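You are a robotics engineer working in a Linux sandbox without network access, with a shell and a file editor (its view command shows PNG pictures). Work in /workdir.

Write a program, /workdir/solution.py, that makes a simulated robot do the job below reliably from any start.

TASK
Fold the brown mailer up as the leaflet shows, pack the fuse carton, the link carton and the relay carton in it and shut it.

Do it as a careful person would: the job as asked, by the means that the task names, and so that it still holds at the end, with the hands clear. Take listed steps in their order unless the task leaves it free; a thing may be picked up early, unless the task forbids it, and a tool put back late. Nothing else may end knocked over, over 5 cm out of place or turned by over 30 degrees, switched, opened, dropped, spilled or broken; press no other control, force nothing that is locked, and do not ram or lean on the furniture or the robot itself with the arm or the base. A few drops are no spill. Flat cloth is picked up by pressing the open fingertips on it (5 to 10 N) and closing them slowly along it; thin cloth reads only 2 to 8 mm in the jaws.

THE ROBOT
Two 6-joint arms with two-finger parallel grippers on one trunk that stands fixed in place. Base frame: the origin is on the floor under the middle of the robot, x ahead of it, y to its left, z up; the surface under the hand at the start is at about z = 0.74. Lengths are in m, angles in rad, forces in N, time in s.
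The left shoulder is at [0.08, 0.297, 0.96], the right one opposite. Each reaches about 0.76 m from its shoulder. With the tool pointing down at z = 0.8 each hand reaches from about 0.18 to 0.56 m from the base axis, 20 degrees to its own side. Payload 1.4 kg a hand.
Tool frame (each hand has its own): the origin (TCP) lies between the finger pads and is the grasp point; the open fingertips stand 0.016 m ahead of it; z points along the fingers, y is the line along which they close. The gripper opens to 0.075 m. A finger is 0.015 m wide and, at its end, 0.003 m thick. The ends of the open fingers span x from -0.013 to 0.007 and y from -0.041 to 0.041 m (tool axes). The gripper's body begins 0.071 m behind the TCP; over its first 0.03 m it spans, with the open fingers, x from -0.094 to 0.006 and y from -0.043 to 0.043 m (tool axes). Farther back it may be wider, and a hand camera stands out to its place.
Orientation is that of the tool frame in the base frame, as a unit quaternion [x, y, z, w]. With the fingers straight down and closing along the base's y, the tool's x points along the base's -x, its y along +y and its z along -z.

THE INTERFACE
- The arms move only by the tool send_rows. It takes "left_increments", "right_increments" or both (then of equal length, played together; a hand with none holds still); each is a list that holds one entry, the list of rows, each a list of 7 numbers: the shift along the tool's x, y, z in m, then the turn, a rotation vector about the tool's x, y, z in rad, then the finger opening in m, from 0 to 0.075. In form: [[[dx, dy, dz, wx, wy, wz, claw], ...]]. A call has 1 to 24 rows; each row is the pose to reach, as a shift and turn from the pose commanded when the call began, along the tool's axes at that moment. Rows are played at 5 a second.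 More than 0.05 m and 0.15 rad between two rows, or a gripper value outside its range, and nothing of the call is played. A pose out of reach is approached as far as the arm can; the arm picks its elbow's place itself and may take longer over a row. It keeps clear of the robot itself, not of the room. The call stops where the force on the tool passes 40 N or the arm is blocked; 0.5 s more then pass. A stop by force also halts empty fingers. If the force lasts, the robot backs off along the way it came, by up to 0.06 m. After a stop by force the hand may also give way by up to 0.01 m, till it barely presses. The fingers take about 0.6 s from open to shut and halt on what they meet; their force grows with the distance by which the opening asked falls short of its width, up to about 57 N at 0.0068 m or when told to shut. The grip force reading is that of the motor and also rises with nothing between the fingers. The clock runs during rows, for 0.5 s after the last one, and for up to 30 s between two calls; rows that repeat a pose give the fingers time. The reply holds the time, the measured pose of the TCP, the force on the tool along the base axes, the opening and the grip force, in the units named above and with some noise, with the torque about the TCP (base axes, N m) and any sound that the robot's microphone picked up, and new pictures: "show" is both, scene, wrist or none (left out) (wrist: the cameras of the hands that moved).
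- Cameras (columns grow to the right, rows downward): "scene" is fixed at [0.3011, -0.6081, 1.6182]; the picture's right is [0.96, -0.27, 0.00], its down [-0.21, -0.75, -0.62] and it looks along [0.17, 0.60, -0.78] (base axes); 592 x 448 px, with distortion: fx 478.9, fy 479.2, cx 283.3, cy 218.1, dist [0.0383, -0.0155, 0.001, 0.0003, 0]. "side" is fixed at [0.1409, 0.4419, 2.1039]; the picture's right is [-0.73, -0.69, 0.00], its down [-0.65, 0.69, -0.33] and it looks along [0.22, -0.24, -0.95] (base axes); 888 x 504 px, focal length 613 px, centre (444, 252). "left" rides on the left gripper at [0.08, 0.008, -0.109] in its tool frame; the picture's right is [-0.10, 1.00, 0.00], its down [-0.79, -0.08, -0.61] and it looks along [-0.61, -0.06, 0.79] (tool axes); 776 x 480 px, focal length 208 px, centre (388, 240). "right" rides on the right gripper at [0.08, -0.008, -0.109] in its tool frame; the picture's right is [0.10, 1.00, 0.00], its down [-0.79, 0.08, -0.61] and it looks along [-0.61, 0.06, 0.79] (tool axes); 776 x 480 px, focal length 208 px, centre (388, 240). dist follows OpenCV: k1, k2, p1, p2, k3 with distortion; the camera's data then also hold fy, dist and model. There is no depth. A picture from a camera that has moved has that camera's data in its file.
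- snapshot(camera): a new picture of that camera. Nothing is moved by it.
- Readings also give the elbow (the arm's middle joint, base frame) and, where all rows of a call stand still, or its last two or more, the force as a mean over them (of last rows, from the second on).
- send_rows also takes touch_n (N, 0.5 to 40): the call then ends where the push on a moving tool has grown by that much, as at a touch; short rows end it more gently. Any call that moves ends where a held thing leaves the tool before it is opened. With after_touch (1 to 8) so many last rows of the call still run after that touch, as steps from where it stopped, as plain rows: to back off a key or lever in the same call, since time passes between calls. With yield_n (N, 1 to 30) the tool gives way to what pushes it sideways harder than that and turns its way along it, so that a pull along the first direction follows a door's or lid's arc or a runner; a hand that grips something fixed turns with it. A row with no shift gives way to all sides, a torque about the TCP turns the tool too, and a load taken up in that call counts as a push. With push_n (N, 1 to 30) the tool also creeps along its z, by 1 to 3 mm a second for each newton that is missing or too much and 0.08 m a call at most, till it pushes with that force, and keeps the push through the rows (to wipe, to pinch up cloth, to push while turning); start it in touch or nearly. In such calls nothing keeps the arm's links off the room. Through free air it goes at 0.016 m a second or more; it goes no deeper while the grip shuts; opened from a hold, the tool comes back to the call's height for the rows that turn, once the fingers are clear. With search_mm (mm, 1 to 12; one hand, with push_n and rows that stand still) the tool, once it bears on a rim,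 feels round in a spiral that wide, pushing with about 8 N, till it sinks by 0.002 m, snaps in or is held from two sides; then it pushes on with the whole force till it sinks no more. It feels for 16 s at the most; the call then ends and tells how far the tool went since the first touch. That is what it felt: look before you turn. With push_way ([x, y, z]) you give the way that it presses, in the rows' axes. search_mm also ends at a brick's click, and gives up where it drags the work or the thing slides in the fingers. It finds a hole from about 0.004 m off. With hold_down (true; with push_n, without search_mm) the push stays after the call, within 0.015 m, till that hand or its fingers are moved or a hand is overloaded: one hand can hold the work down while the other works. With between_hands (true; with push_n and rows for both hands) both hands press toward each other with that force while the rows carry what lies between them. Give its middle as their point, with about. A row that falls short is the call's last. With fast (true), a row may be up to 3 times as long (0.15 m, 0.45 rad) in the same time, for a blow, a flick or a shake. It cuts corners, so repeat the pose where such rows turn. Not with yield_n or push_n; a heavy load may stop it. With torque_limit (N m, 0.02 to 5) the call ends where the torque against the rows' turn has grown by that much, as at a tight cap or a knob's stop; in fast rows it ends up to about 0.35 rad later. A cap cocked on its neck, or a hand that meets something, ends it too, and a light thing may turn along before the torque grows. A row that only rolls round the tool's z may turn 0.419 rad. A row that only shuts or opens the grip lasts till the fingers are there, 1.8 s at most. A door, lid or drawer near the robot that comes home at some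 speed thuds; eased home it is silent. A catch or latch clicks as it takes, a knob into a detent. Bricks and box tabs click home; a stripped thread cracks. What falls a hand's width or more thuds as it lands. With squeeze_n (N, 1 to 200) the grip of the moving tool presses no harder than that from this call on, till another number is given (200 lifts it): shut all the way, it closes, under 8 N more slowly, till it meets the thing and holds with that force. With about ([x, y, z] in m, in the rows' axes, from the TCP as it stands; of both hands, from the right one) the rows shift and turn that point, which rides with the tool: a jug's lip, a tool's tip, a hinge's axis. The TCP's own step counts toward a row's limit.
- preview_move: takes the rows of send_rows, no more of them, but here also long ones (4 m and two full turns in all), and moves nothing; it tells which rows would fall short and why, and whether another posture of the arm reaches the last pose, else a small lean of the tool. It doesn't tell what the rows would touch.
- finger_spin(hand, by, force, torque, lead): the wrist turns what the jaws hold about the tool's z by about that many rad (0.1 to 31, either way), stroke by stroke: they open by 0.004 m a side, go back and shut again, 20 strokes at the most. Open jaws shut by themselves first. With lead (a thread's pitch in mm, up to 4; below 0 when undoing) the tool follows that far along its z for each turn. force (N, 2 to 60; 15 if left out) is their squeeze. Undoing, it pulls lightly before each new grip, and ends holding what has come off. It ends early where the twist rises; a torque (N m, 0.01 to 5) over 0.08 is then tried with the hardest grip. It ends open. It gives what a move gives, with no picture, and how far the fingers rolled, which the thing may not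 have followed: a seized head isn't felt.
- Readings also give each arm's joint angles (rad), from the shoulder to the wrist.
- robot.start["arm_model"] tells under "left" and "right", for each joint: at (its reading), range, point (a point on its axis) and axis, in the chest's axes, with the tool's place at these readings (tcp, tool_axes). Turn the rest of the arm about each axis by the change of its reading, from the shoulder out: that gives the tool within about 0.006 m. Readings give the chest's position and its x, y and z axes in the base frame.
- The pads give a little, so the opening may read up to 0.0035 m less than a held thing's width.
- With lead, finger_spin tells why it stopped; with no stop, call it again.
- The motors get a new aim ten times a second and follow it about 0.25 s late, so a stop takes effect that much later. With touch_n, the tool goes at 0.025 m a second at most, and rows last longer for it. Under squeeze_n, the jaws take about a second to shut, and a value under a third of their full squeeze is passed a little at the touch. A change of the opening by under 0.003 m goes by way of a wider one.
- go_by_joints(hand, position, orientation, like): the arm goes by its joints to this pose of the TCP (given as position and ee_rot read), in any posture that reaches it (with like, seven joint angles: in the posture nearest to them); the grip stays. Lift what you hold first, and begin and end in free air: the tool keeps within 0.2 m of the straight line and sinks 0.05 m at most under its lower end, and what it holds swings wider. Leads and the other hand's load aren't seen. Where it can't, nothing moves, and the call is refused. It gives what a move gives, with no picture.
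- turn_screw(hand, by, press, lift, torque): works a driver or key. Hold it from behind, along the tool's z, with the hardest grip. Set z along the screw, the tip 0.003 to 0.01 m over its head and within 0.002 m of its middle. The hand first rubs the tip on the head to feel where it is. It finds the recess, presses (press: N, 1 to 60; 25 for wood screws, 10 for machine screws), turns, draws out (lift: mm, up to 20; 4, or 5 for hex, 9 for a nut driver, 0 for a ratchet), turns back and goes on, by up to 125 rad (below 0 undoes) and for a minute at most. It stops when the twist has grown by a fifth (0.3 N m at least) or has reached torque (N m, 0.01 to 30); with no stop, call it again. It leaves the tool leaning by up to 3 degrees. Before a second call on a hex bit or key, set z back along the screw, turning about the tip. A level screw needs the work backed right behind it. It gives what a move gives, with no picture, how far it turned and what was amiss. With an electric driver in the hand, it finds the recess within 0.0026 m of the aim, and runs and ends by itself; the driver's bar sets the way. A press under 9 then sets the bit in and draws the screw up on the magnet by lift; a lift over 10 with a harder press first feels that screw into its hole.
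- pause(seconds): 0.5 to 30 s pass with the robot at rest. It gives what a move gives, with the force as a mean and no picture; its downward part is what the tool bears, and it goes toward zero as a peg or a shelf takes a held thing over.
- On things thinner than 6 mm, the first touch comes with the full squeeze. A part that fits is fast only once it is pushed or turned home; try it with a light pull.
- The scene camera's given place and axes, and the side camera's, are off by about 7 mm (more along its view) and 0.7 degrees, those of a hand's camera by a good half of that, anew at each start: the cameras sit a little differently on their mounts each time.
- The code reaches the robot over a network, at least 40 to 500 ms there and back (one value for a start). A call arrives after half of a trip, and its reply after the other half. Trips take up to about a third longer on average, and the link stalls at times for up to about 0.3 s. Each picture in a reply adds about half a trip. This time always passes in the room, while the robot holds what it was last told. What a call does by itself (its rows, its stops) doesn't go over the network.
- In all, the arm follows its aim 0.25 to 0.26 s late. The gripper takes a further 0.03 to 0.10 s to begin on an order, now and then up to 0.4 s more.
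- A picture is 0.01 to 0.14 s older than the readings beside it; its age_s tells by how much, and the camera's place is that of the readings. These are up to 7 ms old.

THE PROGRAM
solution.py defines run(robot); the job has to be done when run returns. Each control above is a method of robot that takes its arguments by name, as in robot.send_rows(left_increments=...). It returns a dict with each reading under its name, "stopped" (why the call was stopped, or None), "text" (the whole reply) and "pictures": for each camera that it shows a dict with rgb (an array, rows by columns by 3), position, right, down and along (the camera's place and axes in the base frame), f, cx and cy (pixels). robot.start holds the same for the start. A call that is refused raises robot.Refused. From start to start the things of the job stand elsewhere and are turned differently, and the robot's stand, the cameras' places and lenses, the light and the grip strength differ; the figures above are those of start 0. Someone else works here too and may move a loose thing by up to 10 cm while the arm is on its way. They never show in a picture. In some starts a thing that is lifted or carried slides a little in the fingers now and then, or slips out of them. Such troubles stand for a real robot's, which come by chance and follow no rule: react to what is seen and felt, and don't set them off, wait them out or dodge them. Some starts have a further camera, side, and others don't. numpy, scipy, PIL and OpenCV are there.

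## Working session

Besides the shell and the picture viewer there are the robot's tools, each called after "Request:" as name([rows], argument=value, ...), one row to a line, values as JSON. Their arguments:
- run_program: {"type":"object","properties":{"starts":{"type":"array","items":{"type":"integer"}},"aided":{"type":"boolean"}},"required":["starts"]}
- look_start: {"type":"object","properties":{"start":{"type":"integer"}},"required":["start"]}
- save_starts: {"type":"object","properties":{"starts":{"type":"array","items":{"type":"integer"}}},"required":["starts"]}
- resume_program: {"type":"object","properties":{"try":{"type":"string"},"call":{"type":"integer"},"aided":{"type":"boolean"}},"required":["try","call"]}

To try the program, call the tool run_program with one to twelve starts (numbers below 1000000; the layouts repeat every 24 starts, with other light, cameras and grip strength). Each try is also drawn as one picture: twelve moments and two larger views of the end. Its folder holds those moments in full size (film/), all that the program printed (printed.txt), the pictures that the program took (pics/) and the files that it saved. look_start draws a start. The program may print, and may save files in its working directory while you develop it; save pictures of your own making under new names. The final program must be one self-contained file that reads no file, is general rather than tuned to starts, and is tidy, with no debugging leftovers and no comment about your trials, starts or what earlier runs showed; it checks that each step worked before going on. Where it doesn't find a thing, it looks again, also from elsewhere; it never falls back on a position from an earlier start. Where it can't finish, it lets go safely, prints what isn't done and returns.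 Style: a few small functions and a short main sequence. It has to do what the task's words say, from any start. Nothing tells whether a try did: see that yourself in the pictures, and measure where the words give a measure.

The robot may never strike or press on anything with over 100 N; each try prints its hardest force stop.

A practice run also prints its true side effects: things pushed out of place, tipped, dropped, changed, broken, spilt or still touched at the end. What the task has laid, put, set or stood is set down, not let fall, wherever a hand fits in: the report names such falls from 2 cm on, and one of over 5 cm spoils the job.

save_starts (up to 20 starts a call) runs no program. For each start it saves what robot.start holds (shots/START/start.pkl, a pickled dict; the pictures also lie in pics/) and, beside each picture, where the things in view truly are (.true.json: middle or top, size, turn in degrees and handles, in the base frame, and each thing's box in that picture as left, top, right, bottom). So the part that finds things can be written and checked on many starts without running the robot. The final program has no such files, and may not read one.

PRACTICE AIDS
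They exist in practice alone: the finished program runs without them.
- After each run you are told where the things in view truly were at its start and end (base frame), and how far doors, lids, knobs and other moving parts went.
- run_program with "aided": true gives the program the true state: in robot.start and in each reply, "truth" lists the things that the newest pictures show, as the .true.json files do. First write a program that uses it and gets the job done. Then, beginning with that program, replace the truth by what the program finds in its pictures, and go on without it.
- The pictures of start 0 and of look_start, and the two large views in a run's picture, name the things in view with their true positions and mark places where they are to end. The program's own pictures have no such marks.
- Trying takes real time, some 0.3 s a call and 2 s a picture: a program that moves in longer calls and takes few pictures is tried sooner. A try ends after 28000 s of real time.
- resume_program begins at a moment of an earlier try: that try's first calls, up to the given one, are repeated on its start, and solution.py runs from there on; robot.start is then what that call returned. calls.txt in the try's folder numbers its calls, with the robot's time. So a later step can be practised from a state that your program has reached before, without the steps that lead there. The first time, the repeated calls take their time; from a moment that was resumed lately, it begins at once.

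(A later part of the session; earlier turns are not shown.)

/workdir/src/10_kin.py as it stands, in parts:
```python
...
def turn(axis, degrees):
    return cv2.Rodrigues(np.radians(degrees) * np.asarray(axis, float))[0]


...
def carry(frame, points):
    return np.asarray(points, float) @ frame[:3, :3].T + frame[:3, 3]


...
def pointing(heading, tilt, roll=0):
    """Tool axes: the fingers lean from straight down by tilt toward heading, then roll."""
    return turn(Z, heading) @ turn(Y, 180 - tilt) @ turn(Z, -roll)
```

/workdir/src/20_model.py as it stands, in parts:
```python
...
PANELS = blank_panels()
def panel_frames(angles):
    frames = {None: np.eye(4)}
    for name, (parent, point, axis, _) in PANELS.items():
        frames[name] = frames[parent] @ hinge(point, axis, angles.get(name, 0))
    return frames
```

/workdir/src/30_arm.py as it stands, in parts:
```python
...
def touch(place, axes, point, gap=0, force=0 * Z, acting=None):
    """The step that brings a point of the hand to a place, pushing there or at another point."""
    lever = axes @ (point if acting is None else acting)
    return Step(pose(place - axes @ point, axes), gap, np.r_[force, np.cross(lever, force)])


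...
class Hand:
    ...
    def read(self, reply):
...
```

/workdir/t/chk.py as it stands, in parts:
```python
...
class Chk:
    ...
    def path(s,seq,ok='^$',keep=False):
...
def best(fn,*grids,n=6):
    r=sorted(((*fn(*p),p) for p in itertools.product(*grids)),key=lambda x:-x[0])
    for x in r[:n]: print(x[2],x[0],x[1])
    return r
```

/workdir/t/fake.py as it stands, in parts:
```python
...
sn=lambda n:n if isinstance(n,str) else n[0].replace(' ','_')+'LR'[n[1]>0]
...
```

```bash
cd /workdir
cat >> t/chk.py <<'E'
def ax(s,h,t,r=0): return pointing(90+s*(h-90),t,s*r)
def finger(L): return np.array([(x,s*(3+.31*l),-l) for l in(0,L) for x in(7,-6-.82*l) for s in(1,-1)])
def push(name,pt,A,axes,L=0,clear=0):
    F=panel_frames(A)[name]; return touch(carry(F,(*pt,-clear-(finger(L)@axes.T@F[:3,2]).max())),axes,(0,0,16))
E
cat > t/s3.py <<'E'
exec(open('/workdir/t/chk.py').read())
C=Chk(405)
print('holder for back')
def f(x,y,h,t,r):
    return C.path([({-1:touch(np.array([-x,y,8]),ax(-1,h,t,r),(0,0,16))},{'back':a,'front':86}) for a in(40,112)],ok='L[fp].1/(floor|table|outer)')
best(f,(50,70,90),(-25,-10,5),range(150,200,10),(30,40,50,60),range(-180,180,30),n=8)
print('pusher')
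def f(Y_,h,t,r):
    return C.path([({1:push('lid',(92,Y_),{'back':a},ax(1,h,t,r),60,2)},{'back':a,'front':86}) for a in(27,50,90,120,152)],ok='R[fpF].1/(wing|lid)')
best(f,(175,190),range(150,200,10),(55,60,65,70,75),range(-180,180,30),n=8)
UP={'back':86,'front':86}
for n,pt,A0 in((('front ear',1),(136,-84),UP),(('back ear',1),(136,84),{**UP,('front ear',1):88}),(('back ear',1),(136,84),UP),(('front ear',1),(136,-84),{**UP,('back ear',1):88})):
    print(n,A0)
    def f(h,t,r):
        return C.path([({1:push(n,pt,{**A0,n:a},ax(1,h,t,r),25)},{**A0,n:max(0,a)}) for a in(-10,40,90,125,152)],ok='R[fp].1/'+sn(n))
    best(f,range(100,270,15),(15,25,35,45,55),range(-180,180,30),n=4)
E
python3 t/s3.py
```

```text
holder for back
(90, 5, 150, 60, -90) 7.2 J36 LF-1/back_earL:7 Lf-1/back_earL:9 Lbody/table:13
(90, -10, 160, 60, -90) 5.9 J38 LF-1/back_earL:6 LF+1/back_earL:10 Lbody/table:13
(90, -10, 170, 50, 30) 5.7 J38 LF-1/front_earL:6 LF-1/front:8 Lf-1/front:9
(90, -10, 150, 30, -150) 4.7 J6 LF+1/front_earL:5 Lbody/wingL:5 Lbody/front_earL:11
(90, -10, 160, 40, 30) 4.7 J40 LF-1/front_earL:5 LF-1/front:8 Lbody/front_earL:9
(90, -10, 150, 50, -90) 3.9 J38 LF+1/front_earL:4 Lbody/front_earL:6 Lbody/wingL:6
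(90, -25, 160, 50, -90) 3.5 J42 LF+1/front_earL:4 Lbody/wingL:4 Lf+1/front_earL:10
(90, -10, 150, 60, -90) 3.0 J32 LF+1/front_earL:3 Lbody/front_earL:5 LF-1/front_earL:8
pusher
(190, 160, 65, -90) 7.3 J29 Rf-1/front:7 Rbody/table:9 Rf-1/front_earR:9
(190, 170, 70, -90) 6.7 J21 Rbody/table:7 Rf-1/front:7 Rf-1/front_earR:9
(190, 150, 65, -90) 6.6 J21 Rbody/table:7 Rf-1/table:8 Rp-1/table:10
(190, 170, 60, -60) 5.9 J30 Rf-1/front:6 Rf+1/front:6 Rp-1/front:7
(190, 150, 60, -90) 5.8 J22 Rf-1/table:6 Rf-1/front:7 Rp-1/table:8
(190, 170, 55, -60) 5.8 J13 Rf-1/front:6 Rf-1/table:6 Rf+1/front:6
(190, 160, 60, -60) 5.7 J30 Rf-1/front:6 Rf-1/table:6 Rcam/table:6
(175, 170, 65, -90) 5.4 J26 Rbody/table:5 Rf-1/table:7 Rp-1/table:9
('front ear', 1) {'back': 86, 'front': 86}
(190, 35, 0) 14.5 J36 Rm5/tuck:14 Rm5/lid:16 Rf+1/front:16
(160, 15, 30) 14.2 J42 Rf-1/front:14 Rf+1/front:14 RF+1/front_earR:17
(160, 25, 30) 13.1 J33 Rf+1/front:13 RF+1/front_earR:14 RF+1/front:14
(190, 45, 0) 13.1 J30 Rf+1/front:13 RF+1/front:14 RF+1/front_earR:15
('back ear', 1) {'back': 86, 'front': 86, ('front ear', 1): 88}
(130, 35, -120) 5.3 J13 Rf-1/front_earR:5 RF-1/front_earR:9 RF-1/back_earR:10
(145, 45, -120) 4.3 J28 Rf-1/front_earR:4 Rbody/wingR:6 RF-1/front_earR:9
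(145, 55, -120) 3.4 J25 RF-1/front_earR:3 Rbody/table:4 Rf-1/front_earR:4
(160, 55, -120) 3.0 J37 Rf+1/back:3 Rbody/table:4 Rbody/wingR:4
('back ear', 1) {'back': 86, 'front': 86}
(130, 35, -120) 9.8 J13 RF-1/back_earR:10 RF+1/wingR:11 RF+1/back_earR:14
(145, 45, -120) 6.4 J28 Rbody/wingR:6 RF-1/back_earR:9 Rf+1/back:9
(130, 45, -120) 6.2 J12 Rbody/front_earR:6 RF-1/back_earR:7 RF+1/back_earR:11
(160, 55, 60) 3.7 J10 Rbody/wingR:4 RF-1/wingR:4 RF+1/back_earR:7
('front ear', 1) {'back': 86, 'front': 86, ('back ear', 1): 88}
(190, 35, 0) 14.5 J36 Rm5/tuck:14 Rm5/lid:16 Rf+1/front:16
(160, 15, 30) 14.2 J42 Rf-1/front:14 Rf+1/front:14 Rf-1/back_earR:17
(160, 25, 30) 13.1 J33 Rf+1/front:13 RF+1/front_earR:14 RF+1/front:14
(190, 45, 0) 13.1 J30 Rf+1/front:13 RF+1/front:14 RF+1/front_earR:15
```

```bash
cd /workdir && cat > t/s3.py <<'E'
exec(open('/workdir/t/chk.py').read())
C=Chk(405)
def span(name,along,axes,a,g=68):
    _,point,axis,_=PANELS[name]; out=np.cross(Z,axis); s=np.sign(axes[:,1]@out)
    return touch(point+along*np.abs(axis)+1.5*Z-5*out,turn(axis,a)@axes,(6,-s*g/2,16),g)
print('front span'); best(lambda x,t,A:C.path([({1:span('front',x,ax(1,180,t),a)},{'front':max(a,0),'back':88}) for a in(-6,A)],ok='R[fp].1/'),(45,80),(28,34),(30,36,42),n=12)
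def pinch(name,along,axes,a,b,r=40,g=3):
    _,point,axis,_=PANELS[name]; out=np.cross(Z,axis); s=np.sign(axes[:,1]@out)
    return touch(point+along*np.abs(axis)+turn(axis,a)@(r*out-1.5*Z),turn(axis,b-90)@axes,(0,s*g/2,16),g)
print('front pinch'); best(lambda x,t,b:C.path([({1:pinch('front',x,ax(1,180,t),a,min(a,b),40,3 if a<=b else 22)},{'front':a,'back':88}) for a in(55,b,152)],ok='R[fp].1/front'),(45,80),(28,35),(112,120),n=12)
print('holder for back')
def f(x,y,h,t,r):
    return C.path([({-1:touch(np.array([-x,y,8]),ax(-1,h,t,r),(0,0,16)),1:push('lid',(92,190),{'back':a},ax(1,165,65,-90),60,2)},{'back':a}) for a in(40,118)],ok='L[fp].1/(floor|table|outer|front)|R.*/(table|[a-z])')
best(f,(20,50),(-35,),(120,135,150),(35,42),(0,30,60,-30),n=5)
print('holder for ears')
UP={'back':88,'front':88}
def f(x,y,h,t,r,e):
    return C.path([({-1:touch(np.array([-x,y,8]),ax(-1,h,t,r),(0,0,16)),1:push(n,pt,{**UP,n:152},ax(1,*o),25)},{**UP,n:152,('front ear',-1):e,('back ear',-1):e}) for n,pt,o in((('front ear',1),(136,-84),(190,35,0)),(('back ear',1),(136,84),(137,40,-120)))],ok='L[fp].1/(floor|table|outer|rim)|R.*/(table|[a-z])')
for e in(0,90): best(f,(50,80,120,135),(0,),(165,180),(20,30,40),(0,30,-30),(e,),n=4)
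E
python3 t/s3.py
```

```text
front span
(80, 28, 42) -23.7 J14 Rl4/wingR:-24 Rl4/lid:-16 Rm5/wingR:-15
(80, 34, 42) -25.6 J19 Rl4/wingR:-26 Rm5/wingR:-16 Rmotor/wingR:-9
(80, 28, 36) -28.9 J25 Rl4/wingR:-29 Rm5/wingR:-29 Rm5/lid:-20
(80, 34, 36) -30.4 J29 Rm5/wingR:-30 Rl4/wingR:-24 Rl4/lid:-3
(45, 28, 36) -31.2 J26 Rm5/lid:-31 Rl4/lid:-31 Rl4/tuck:-29
(80, 28, 30) -31.4 J34 Rm5/wingR:-31 Rm5/lid:-27 Rm5/tuck:-14
(45, 34, 42) -31.7 J21 Rl4/lid:-32 Rl4/tuck:-31 Rl4/wingR:-23
(45, 34, 30) -32.0 J40 Rm5/lid:-32 Rm5/tuck:-19 Rm5/wingR:-14
(45, 34, 36) -32.1 J32 Rm5/lid:-32 Rl4/wingR:-25 Rl4/lid:-22
(80, 34, 30) -33.3 J35 Rm5/wingR:-33 Rm5/lid:-10 Rl4/wingR:-7
(45, 28, 30) -36.1 J35 Rm5/lid:-36 Rm5/tuck:-20 Rl4/lid:-12
(45, 28, 42) -42.6 J15 Rl4/tuck:-43 Rl4/lid:-28 Rmotor/lid:-21
front pinch
(80, 28, 112) -17.8 J18 Rbody/lid:-18 Rmotor/wingR:-13 Rm5/tuck:-12
(80, 35, 112) -18.8 J14 Rbody/lid:-19 RF-1/lid:-14 Rbody/wingR:-12
(45, 35, 112) -27.1 J20 Rm5/tuck:-27 Rbody/lid:-19 Rl4/tuck:-17
(80, 35, 120) -33.7 J14 Rbody/lid:-34 Rmotor/wingR:-32 RF-1/lid:-26
(80, 28, 120) -35.4 J18 Rmotor/wingR:-35 Rbody/lid:-32 RF-1/lid:-25
(45, 28, 112) -36.0 J24 Rl4/tuck:-36 Rm5/tuck:-32 Rmotor/tuck:-19
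(45, 35, 120) -36.7 J20 Rmotor/wingR:-37 Rbody/lid:-34 RF-1/lid:-26
(45, 28, 120) -38.8 J20 Rmotor/lid:-39 Rl4/tuck:-33 Rbody/lid:-32
holder for back
(20, -35, 120, 42, 60) 42.6 J28 
(50, -35, 120, 42, 60) 42.6 J28 
(20, -35, 135, 42, 60) 14.4 J28 Lm5/tuck:14
(50, -35, 135, 42, 60) 12.2 J28 Lm5/tuck:12
(20, -35, 120, 42, 30) 6.2 J28 Lm5/tuck:6 LF+1/lid:14 LF+1/tuck:20
holder for ears
(120, 0, 165, 40, 0, 0) 30.3 J20 
(120, 0, 180, 40, 0, 0) 30.3 J20 
(135, 0, 165, 30, 0, 0) 30.3 J20 
(135, 0, 165, 30, 30, 0) 30.3 J20 
(135, 0, 165, 40, 0, 90) 30.3 J20 
(135, 0, 165, 40, 30, 90) 30.3 J20 
(135, 0, 180, 30, 0, 90) 30.3 J20 
(135, 0, 180, 40, 0, 90) 30.3 J20 
```

```bash
cd /workdir && ls && cat src/*.py && cat b.sh
```

```text
__pycache__
b.sh
exp
pics
runs
shots
solution.py
src
start0
t
v
from collections import namedtuple

import cv2
import numpy as np
from numpy.linalg import inv, norm
from scipy.optimize import least_squares
from scipy.spatial.transform import Rotation

TABLE = 740.0
X, Y, Z = np.eye(3)
WRIST = np.array([-44, 0, -166])


def turn(axis, degrees):
    return cv2.Rodrigues(np.radians(degrees) * np.asarray(axis, float))[0]


def pose(place=(0, 0, 0), axes=np.eye(3)):
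    result = np.eye(4)
    result[:3, :3], result[:3, 3] = axes, place
    return result


def hinge(point, axis, degrees):
    axes = turn(axis, degrees)
    return pose(point - axes @ point, axes)


def carry(frame, points):
    return np.asarray(points, float) @ frame[:3, :3].T + frame[:3, 3]


def nudge(six):
    return pose(six[:3], cv2.Rodrigues(np.asarray(six[3:], float))[0])


def offset(start, end):
    """Shift and rotation vector from one pose to another, in the axes of the first."""
    step = np.linalg.inv(start) @ end
    return np.r_[step[:3, 3], Rotation.from_matrix(step[:3, :3]).as_rotvec()]


class Chain:
    """Kinematics of one arm."""

    def __init__(self, model, chest):
        self.used = [i for i, (low, high) in enumerate(model["range"]) if high > low]
        self.home = np.array(model["at"])[self.used]
        self.limits = np.array(model["range"])[self.used] + [0.01, -0.01]
        self.points = 1000 * (np.array(model["point"])[self.used] + chest)
        axes = np.array(model["axis"])[self.used]
        self.axes = axes / np.linalg.norm(axes, axis=1)[:, None]
        self.tool = pose(1000 * (np.array(model["tcp"]) + chest),
                         Rotation.from_matrix(np.transpose(model["tool_axes"])).as_matrix())

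    def links(self, joints):
        frame, frames = np.eye(4), []
        for point, axis, angle in zip(self.points, self.axes, np.degrees(joints - self.home)):
            frame = frame @ hinge(point, axis, angle)
            frames.append(frame)
        return np.array(frames)

    def forward(self, joints):
        """The tool's pose and its Jacobian."""
        frames = self.links(joints)
        tool = frames[-1] @ self.tool
        axes = np.einsum("nij,nj->ni", frames[:, :3, :3], self.axes)
        points = np.einsum("nij,nj->ni", frames[:, :3, :3], self.points) + frames[:, :3, 3]
        return tool, np.c_[np.cross(axes, tool[:3, 3] - points), axes].T

    def guess(self, goal):
        """The start posture, swung round toward a pose."""
        now, then = [np.arctan2(*(carry(p, WRIST) - self.points[0])[1::-1]) for p in (self.tool, goal)]
        return np.r_[self.home[0] + self.axes[0, 2] * (then - now), self.home[1:5], 0]

    def inverse(self, goal, joints, bend=lambda joints: joints):
        """Joint angles for a pose of the tool, or None where it is out of reach."""
        for _ in range(40):
            tool, jacobian = self.forward(bend(joints))
            miss = (offset(tool, goal).reshape(2, 3) @ tool[:3, :3].T).ravel()
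            if np.abs(miss[:3]).max() < 0.02 and np.abs(miss[3:]).max() < 2e-4:
                return joints
            step = np.linalg.lstsq(jacobian, miss, rcond=1e-7)[0]
            joints = np.clip(joints + step * min(1, 0.4 / np.abs(step).max()), *self.limits.T)
        return None


def pointing(heading, tilt, roll=0):
    """Tool axes: the fingers lean from straight down by tilt toward heading, then roll."""
    return turn(Z, heading) @ turn(Y, 180 - tilt) @ turn(Z, -roll)


# The blank as it lies flat, in mm: x to the right, y toward the lid, z up from the table.
CARD = 3.0


def both_halves(half):
    return half + [(-x, y) for x, y in half[::-1]]


def blank_panels():
    """name: (parent, point on the crease, axis of the crease, outline)"""
    ear = [(100, 62), (151, 62), (154.5, 66), (154.5, 104), (130, 117.5), (100, 120)]
    panels = {
        "floor": (None, (0, 0), X, both_halves([(103.4, -59), (103.4, 59)])),
        "front": ("floor", (0, -59), -X, both_halves(
            [(4, -112), (8, -115), (10, -121.7), (100, -121.7), (100, -59)])),
        "back": ("floor", (0, 59), X, both_halves([(100, 59), (100, 121.8)])),
        "lid": ("back", (0, 121.8), X, both_halves([(92, 121.8), (92, 236.2)])),
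        "tuck": ("lid", (0, 236.2), X, both_halves(
            [(87.3, 236.2), (87.3, 271), (84.4, 282), (76, 290.4), (65, 293.3)])),
    }
    for side in (1, -1):
        for name, parent, crease, outline in [
            ("front ear", "front", 100, [(x, -y) for x, y in ear[::-1]]),
            ("back ear", "back", 100, ear),
            ("outer", "floor", 103.4, [(103.4, -60), (166.4, -60), (166.4, 60), (103.4, 60)]),
            ("rim", ("outer", side), 166.4, [(166.4, -56), (173.2, -56), (173.2, 56), (166.4, 56)]),
            ("inner", ("rim", side), 173.2, [(173.2, -56), (233.5, -53), (233.5, 53), (173.2, 56)]),
            ("wing", "lid", 92, [(92, 124), (102, 126), (115, 133), (130, 148), (146, 172),
                                 (146, 211), (92, 229.5)]),
        ]:
            panels[name, side] = (parent, (side * crease, 0), -side * Y,
                                  [(side * x, y) for x, y in outline[::side]])
    return {name: (parent, np.r_[point, CARD / 2], axis, np.array(outline, float))
            for name, (parent, point, axis, outline) in panels.items()}


PANELS = blank_panels()


def panel_frames(angles):
    frames = {None: np.eye(4)}
    for name, (parent, point, axis, _) in PANELS.items():
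        frames[name] = frames[parent] @ hinge(point, axis, angles.get(name, 0))
    return frames


HAND_WEIGHT_AT = np.array([-35, 0, -85])
SAG = np.array([0, 1, 3.2, 3.1, 13, 7.5]) * 1e-5  # rad for each mm of lever
STIFFNESS = np.array([260, 320, 270, 24, 16, 10])  # N m for each rad

NO_PUSH = np.zeros(6)

Step = namedtuple("Step", "pose gap push", defaults=(0, NO_PUSH))


def touch(place, axes, point, gap=0, force=0 * Z, acting=None):
    """The step that brings a point of the hand to a place, pushing there or at another point."""
    lever = axes @ (point if acting is None else acting)
    return Step(pose(place - axes @ point, axes), gap, np.r_[force, np.cross(lever, force)])


def moved(frame, step):
    return Step(frame @ step.pose, step.gap, (step.push.reshape(2, 3) @ frame[:3, :3].T).ravel())


class Trouble(Exception):
    """A step did not work."""


class Hand:
    """One arm. Poses are true ones in mm; bias holds by how much its joints are misread."""

    def __init__(self, name, start):
        self.name, self.side = name, 1 if name == "right" else -1
        self.chain = Chain(start["arm_model"][name], np.array(start["chest position"]))
        self.bias, self.base = np.zeros(6), np.eye(4)
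        self.gap = 1000 * start[name + "_finger_gap"]
        self.read(start)
        self.plan, self.push = self.joints, NO_PUSH

    def read(self, reply):
        joints = np.array(reply[self.name + "_joint angles"])[self.chain.used]
        told = pose(1000 * np.array(reply[self.name + "_position"]),
                    Rotation.from_quat(reply[self.name + "_ee_rot"]).as_matrix())
        exact = self.chain.inverse(told, joints)
        self.joints = joints if exact is None else exact
        self.force = np.array(reply[self.name + "_ft_force"])
        self.opening = 1000 * reply[self.name + "_finger_gap"]

    def bend(self, joints):
        """The true joint angles: misread by a bias, and sagging under the hand's weight."""
        tool, jacobian = self.chain.forward(joints)
        lever = jacobian[2] + np.cross(jacobian[3:].T, tool[:3, :3] @ HAND_WEIGHT_AT)[:, 2]
        return joints + self.bias - SAG * lever

    def true(self, joints):
        return self.base @ self.chain.forward(self.bend(joints))[0]

    @property
    def at(self):
        return self.true(self.joints)

    @property
    def step(self):
        return Step(self.true(self.plan), self.gap, self.push)

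    def solve(self, goal, near):
        joints = self.chain.inverse(np.linalg.inv(self.base) @ goal, near, self.bend)
        if joints is None:
            raise Trouble(f"the {self.name} hand cannot reach {goal[:3, 3].round()} {goal[:3,2].round(2)}")
        return joints

    def order(self, joints, push):
        """The pose to command so that the soft joints press with this force."""
        torques = self.chain.forward(joints)[1].T @ push / 1000
        return self.chain.forward(np.clip(joints + torques / STIFFNESS, *self.chain.limits.T))[0]

    def rows(self, path, counts):
        rows, joints = [], self.plan
        for last, step, count in zip(path, path[1:], counts):
            for share in np.arange(1, count + 1) / count:
                joints = self.solve(last.pose @ nudge(share * offset(last.pose, step.pose)), joints)
                rows.append((joints, step.gap, last.push + share * (step.push - last.push)))
        return rows

    def increments(self, rows):
        start = self.order(self.plan, self.push)
        return [(np.r_[offset(start, self.order(joints, push)), gap] / [1e3, 1e3, 1e3, 1, 1, 1, 1e3]).tolist()
                for joints, gap, push in rows]


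def row_count(last, step, speed, times=1):
    way = offset(last.pose, step.pose)
    return 1 + int(times * max(norm(way[:3]) / (0.2 * speed), norm(way[3:]) / 0.12,
                               norm((step.push - last.push)[:3]) / 6))


class Cell:
    def __init__(self, robot):
        self.robot, self.reply = robot, robot.start
        self.left, self.right = Hand("left", robot.start), Hand("right", robot.start)
        self.hands = {-1: self.left, 1: self.right}

    def take(self, reply):
        self.reply = reply
        for hand in self.hands.values():
            hand.read(reply)

    def move(self, paths, speed=100, settle=0, **options):
        """Take each hand through its steps on straight lines, the hands keeping pace with each other."""
        paths = {hand: [hand.step, *steps] for hand, steps in paths.items()}
        counts = np.max([[row_count(*pair, speed) for pair in zip(path, path[1:])] for path in paths.values()], 0)
        rows = {hand: hand.rows(path, counts) for hand, path in paths.items()}
        self.play({hand: own + own[-1:] * settle for hand, own in rows.items()}, options)

    def swing(self, steps, **options):
        """Take each hand to its step through free air, all joints turning evenly."""
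        ways = {hand: hand.solve(step.pose, hand.chain.guess(step.pose)) - hand.plan for hand, step in steps.items()}
        count = max(row_count(Step(hand.true(hand.plan + way * i / 8)), Step(hand.true(hand.plan + way * (i + 1) / 8)), 200, 8)
                    for hand, way in ways.items() for i in range(8))
        self.play({hand: [(hand.plan + way * (i + 1) / count, steps[hand].gap, NO_PUSH) for i in range(count)]
                   for hand, way in ways.items()}, options)

    def play(self, rows, options):
        for first in range(0, max(map(len, rows.values())), 24):
            parts = {hand: own[first:first + 24] for hand, own in rows.items()}
            self.take(self.robot.send_rows(
                **{hand.name + "_increments": [hand.increments(part)] for hand, part in parts.items()}, **options))
            if self.reply["stopped"] or "out of reach" in self.reply["text"]:
                for hand in self.hands.values():
                    hand.plan, hand.push = hand.joints, NO_PUSH
                raise Trouble(f"a move was stopped: {self.reply['stopped'] or 'out of reach'}")
            for hand, part in parts.items():
                hand.plan, hand.gap, hand.push = part[-1]
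#!/bin/bash
cd /workdir; cat src/*.py "$@" > solution.py; python3 -m py_compile solution.py; date
```

```bash
cd /workdir && cat exp/dev.py exp/p.py exp/e.py exp/e_back.py
```

```text
import pickle
np.set_printoptions(precision=1,suppress=True,linewidth=200)
LOG=open('log.txt','w'); REC=[]
def log(*a): print(*a,file=LOG,flush=True)
STD={'stops so far','taken','stopped','text','clock','pictures','truth','chest position','chest axes'}
SHORT={'front wall':'front','back wall':'back','lid':'lid','tuck flap':'tuck'}
for _s,_n in((1,'right '),(-1,'left ')):
    for _a,_b in(('outer','outer wall'),('rim','wall top'),('inner','inner wall'),('wing','lid wing'),('front ear',)*2,('back ear',)*2): SHORT[_n+_b]=(_a,_s)
def setup(robot,s):
    if 'arm_model' not in robot.start: robot.start['arm_model']=pickle.load(open(f'/workdir/shots/{s}/start.pkl','rb'))['arm_model']
    c=Cell(robot); CAL=pickle.load(open('/workdir/t/CAL.pkl','rb')); c.fake=type(robot).__name__=='FakeRobot'
    if not c.fake:
        for h in c.hands.values(): h.bias,h.base,h.eye=[CAL[s,h.name][k] for k in('bias','base','M')]
    c.B=robot.B if c.fake else CAL[s]; take=c.take; c.n=0; c.A={}; c.A0={}; c.M=None; c.M0=None
    def t(r):
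        c.n+=1
        if 'left_joint angles' in r: take(r)
        x={k:v for k,v in r.items() if k not in STD and not k.startswith(('left_','right_')) and 'allow' not in k}
        if x or r['stopped']: log('  #',c.n,x.get('con') or x or r['stopped'])
        for t in r.get('truth') or []:
            if 'now' in t and t['name'][13:] in SHORT: c.A[SHORT[t['name'][13:]]]=t['now']
            if t['name']=='brown mailer': c.M=(*[round(1000*v) for v in t['centre'][:2]],t['yaw'],t['tilt'])
        REC.append(dict(n=c.n,at={h.name:h.at for h in c.hands.values()},r={k:v for k,v in r.items() if k!='pictures'},q={h.name:h.joints for h in c.hands.values()},pics=r['pictures'],A=dict(c.A),M=c.M))
    c.take=t
    return c
def tip(p,R,t=(0,0,16)): return pose(np.asarray(p,float)-R@t,R)
def state(c,tag='',*hs):
    Bi=inv(c.B); ch={(n if isinstance(n,str) else n[0]+'LR'[n[1]>0]):a for n,a in c.A.items() if abs(a-c.A0.get(n,0))>.9}
    c.A0.update({n:a for n,a in c.A.items() if abs(a-c.A0.get(n,0))>.9})
    log(c.n,tag,*[f"{h.name[0]} err{carry(Bi@h.at,16*Z)-carry(Bi@h.step.pose,16*Z)} F{(Bi[:3,:3]@h.force).round().astype(int)} g{h.opening:.1f}" for h in hs],c.M if c.M!=c.M0 else '',' '.join(f'{k}={v}' for k,v in ch.items())); c.M0=c.M
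def done(): pickle.dump(REC,open('rec.pkl','wb'))
def startno(robot):
    import os
    return int(sys.argv[1]) if type(robot).__name__=='FakeRobot' else int(os.getcwd().split('start')[-1].split('_')[0])

def spot(name,point,angles): return carry(panel_frames(angles)[name],point)
def up(step,z): return Step(pose(z*Z)@step.pose,step.gap)
def span(c,hand,name,along,axes,a,P=18,S=14,back=12,swing=True,inside=7,shove=2,wait=0,w=None,margin=5):
    _,point,axis,_=PANELS[name]; out=np.cross(Z,axis); s=np.sign(axes[:,1]@out); B=c.B
    p=point+along*np.abs(axis)+1.5*Z; w=w or np.ptp(PANELS[name][3]@out[:2]); now=np.radians(c.A.get(name,0))
    w1=w*np.cos(now)+1.5*np.sin(now); g=w1+inside
    rear=lambda d,f=0*Z:moved(B,touch(p+(w1+d)*out-3*Z,turn(axis,-6)@axes,(6,s*g/2,16),g,f))
    def st(a,d,g,cmd,f=0,k=1): return moved(B,touch(p-d*out,turn(axis,a)@axes,(6,-s*g/2,16),cmd,-f*Z,(6,-s*g*(k-.5),16)))
    if swing: c.swing({hand:up(rear(margin),50+w*np.sin(now))})
    c.move({hand:[up(rear(margin),6)]})
    c.move({hand:[rear(margin,-2*Z),rear(-2,-2*Z-shove*out)]},speed=20,settle=1)
    d=(p-carry(inv(B)@hand.at,(6,-s*g/2,16)))@out
    c.move({hand:[st(-2.6,d,g,g,4,.5),st(-2.6,d,g,g,P,.85),st(-2.6,d,g,g,P,.85)]})
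    c.move({hand:[st(-2.6,d,g-2,0,P,.85)]},settle=1,squeeze_n=S); g1=hand.opening
    c.move({hand:[st(b,d,g-2,0,P) for b in(-1,1,3,5)]+[st(b,d-inside/2,w1,0,P) for b in(a/2+3,a)]},speed=40,show='wrist'); state(c,f'{name} P{P} S{S} d{d:.0f} g{g1-w1:.1f} a{a} g{hand.opening-w1:.1f}')
    if wait: c.take(c.robot.pause(seconds=wait)); c.take(c.robot.snapshot(camera=hand.name)); state(c,f'  wait {wait} g{hand.opening-w1:.1f}')
    ok=hand.opening>w1-9; g0=min(75,w1+12)
    if ok:
        s1=st(a-back,d-inside/2,w1,g0); c.move({hand:[st(a-back,d-inside/2,w1,0,P),st(a-back,d-inside/2,w1,g0,P/2),s1,s1,up(s1,15)]},speed=40)
    else: c.move({hand:[up(hand.step,15)]})
    c.move({hand:[up(rear(margin),25+w*np.sin(min(1.5,now+a/57)))]},show='wrist',squeeze_n=200); state(c,'  rel'); where(c); return ok
def hold(c,hand,x,y,axes,f=15):
    st=lambda f=0:moved(c.B,touch(np.array([x,y,3]),axes,(6,0,16),0,-f*Z))
    c.swing({hand:up(st(),90)}); c.move({hand:[up(st(),6)]}); c.move({hand:[st(),st(f)]},speed=15); state(c,'hold',hand)
def free(c,hand,z=90):
    c.move({hand:[up(hand.step,0),up(hand.step,z)]})
def park(c,*hs): c.swing({h:Step(pose([300,-h.side*380,930],pointing(0,0)),h.gap) for h in hs})
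def where(c):
    x,y,yaw,_=c.M; c.B=pose([x,y,740],turn(Z,yaw))
def run(robot):
    c=setup(robot,startno(robot))
    try: go(c,c.left,c.right)
    except Trouble as e: log('TROUBLE',e)
    finally: done()
def rest_of(q): return max(0,min(.72*(q-20),.56*q))
def grip(c,name,along,axes,a,r,g,off=0,M=0,F=0):
    """hand on a panel at angle a; tip r from the crease; off = shift toward the panel's inside face"""
    par,point,axis,_=PANELS[name]; out=np.cross(Z,axis); Rr=turn(axis,a)
    s=touch(point+along*np.abs(axis)+Rr@(r*out+off*Z),turn(axis,a-90)@axes,(0,0,16),g)
    f=-F*Z; s=s._replace(push=np.r_[f,M*axis+np.cross(point+along*np.abs(axis)-s.pose[:3,3],f)])
    return moved(c.B@panel_frames(c.A)[par],s)
def scoop(c,hand,name,along,axes,b=55,g=30):
    _,point,axis,_=PANELS[name]; out=np.cross(Z,axis); w=np.ptp(PANELS[name][3]@out[:2]); a0=c.A[name]; s=np.sign(axes[:,1]@out)
    e=point+along*np.abs(axis)+turn(axis,a0)@(w*out-1.5*Z); d=min(45,(e[2]-6)/np.sin(np.radians(b))); u=turn(axis,b)@out
    st=lambda o,back=0:moved(c.B,touch(e+o*out-(d-back)*u,turn(axis,b-90)@axes,(0,s*g/2,16),g))
    c.swing({hand:up(st(8,d),25)}); c.move({hand:[st(8,d),st(8),st(0),grip(c,name,along,axes,b,w-d,g,g/2-4)]},speed=40)
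    c.move({hand:[grip(c,name,along,axes,b,w-d,0)]},settle=3,speed=20,show='wrist'); state(c,f'scoop d{d:.0f}',hand); return w-d
def bend(c,hand,name,along,axes,r,a0,a1,k=15,wait=0):
    M=lambda a:k*(a-rest_of(max(a,c.top.get(name,0))))
    g=lambda a:grip(c,name,along,axes,a,r,0,0,M(a),2+M(a)/100)
    c.move({hand:[g(a) for a in np.linspace(a0,a1,int((a1-a0)/5)+2)]},settle=1,show='wrist'); state(c,f'bend {a1}',hand)
    for i in range(0,wait,30): c.take(c.robot.pause(seconds=min(30,wait-i)))
    c.top[name]=c.A[name]; a2=max(55,rest_of(c.top[name])+5)
    c.move({hand:[g(a) for a in np.linspace(a1,a2,int((a1-a2)/6)+2)]})
    c.move({hand:[grip(c,name,along,axes,a2,r+4,22,-2)]*3+[up(grip(c,name,along,axes,a2,66,22,-2),8)]},speed=60,show='wrist'); state(c,'  rel'); where(c)
def again(c,hand,name,along,axes,r=14):
    a=max(55,c.A[name]); off=-40*np.radians(a-c.A[name])
    c.move({hand:[grip(c,name,along,axes,a,70,22,off),grip(c,name,along,axes,a,r+3,22,off/2)]},speed=50); c.move({hand:[grip(c,name,along,axes,a,r,0)]},settle=3); return r,a
def sync(c,**A):
    if c.fake: c.robot.set({(k if k[-1] not in'LR' else (k[:-1].replace('_',' '),1 if k[-1]=='R' else -1)):v for k,v in A.items()})
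    for cam in('scene','left','right'): c.take(c.robot.snapshot(camera=cam))
    where(c); c.top={}; state(c,'sync')
def lead(c,name,point,angles,axes,tool=(0,0,16),gap=0,off=0*Z,f=0*Z):
    return moved(c.B,touch(spot(name,point,{**c.A,**angles})+off,axes,tool,gap,f))
def wait(c,t): c.take(c.robot.pause(seconds=t))
def go(c,L,R):
    c.top={}; park(c,L)
    span(c,R,'back',112,pointing(180,22),52,18,14,w=60,margin=4,back=24,wait=5)
    free(c,R,30); c.move({R:[Step(pose(c.B[:3,:3]@[70,0,0])@R.step.pose,0)]})
    hold(c,L,-20,0,pointing(50,42),14); c.take(c.robot.snapshot(camera="scene")); state(c)
def go(c,L,R):
    c.top={}; park(c,L)
    span(c,R,'back',112,pointing(180,22),45,18,14,w=60,margin=4,back=20)
    free(c,R,30); c.move({R:[Step(pose(c.B[:3,:3]@[70,0,0])@R.step.pose,0)]})
    hold(c,L,-20,0,pointing(50,42),14); c.take(c.robot.snapshot(camera="scene")); state(c)
    ax=pointing(168,60,-90); g=lambda a,**k:lead(c,('wing',1),(125,185,-np.interp(a,[20,90],[20,7])),{'back':a},ax,**k); a0=c.A['back']
    c.swing({R:g(a0,off=np.array([60,0,40]))}); c.move({R:[g(a0,off=40*X),g(a0)]})
    for a in(60,90,118):
        c.move({R:[g(b) for b in np.linspace(a0,a,5)]},speed=60,show='wrist'); state(c,a,R); a0=a
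    c.move({L:[up(L.step,0),Step(pose(c.B[:3,:3]@[-30,-30,15])@L.step.pose),Step(pose(c.B[:3,:3]@[-170,-30,40])@L.step.pose)]})
    for a in(135,150):
        c.move({R:[g(b) for b in np.linspace(a0,a,5)]},speed=60,show='scene'); state(c,a,R); a0=a
    wait(c,15)
    c.move({R:[g(b) for b in np.linspace(150,78,9)]+[g(78,off=60*X)]},speed=60,show='scene'); state(c,'rel')
```

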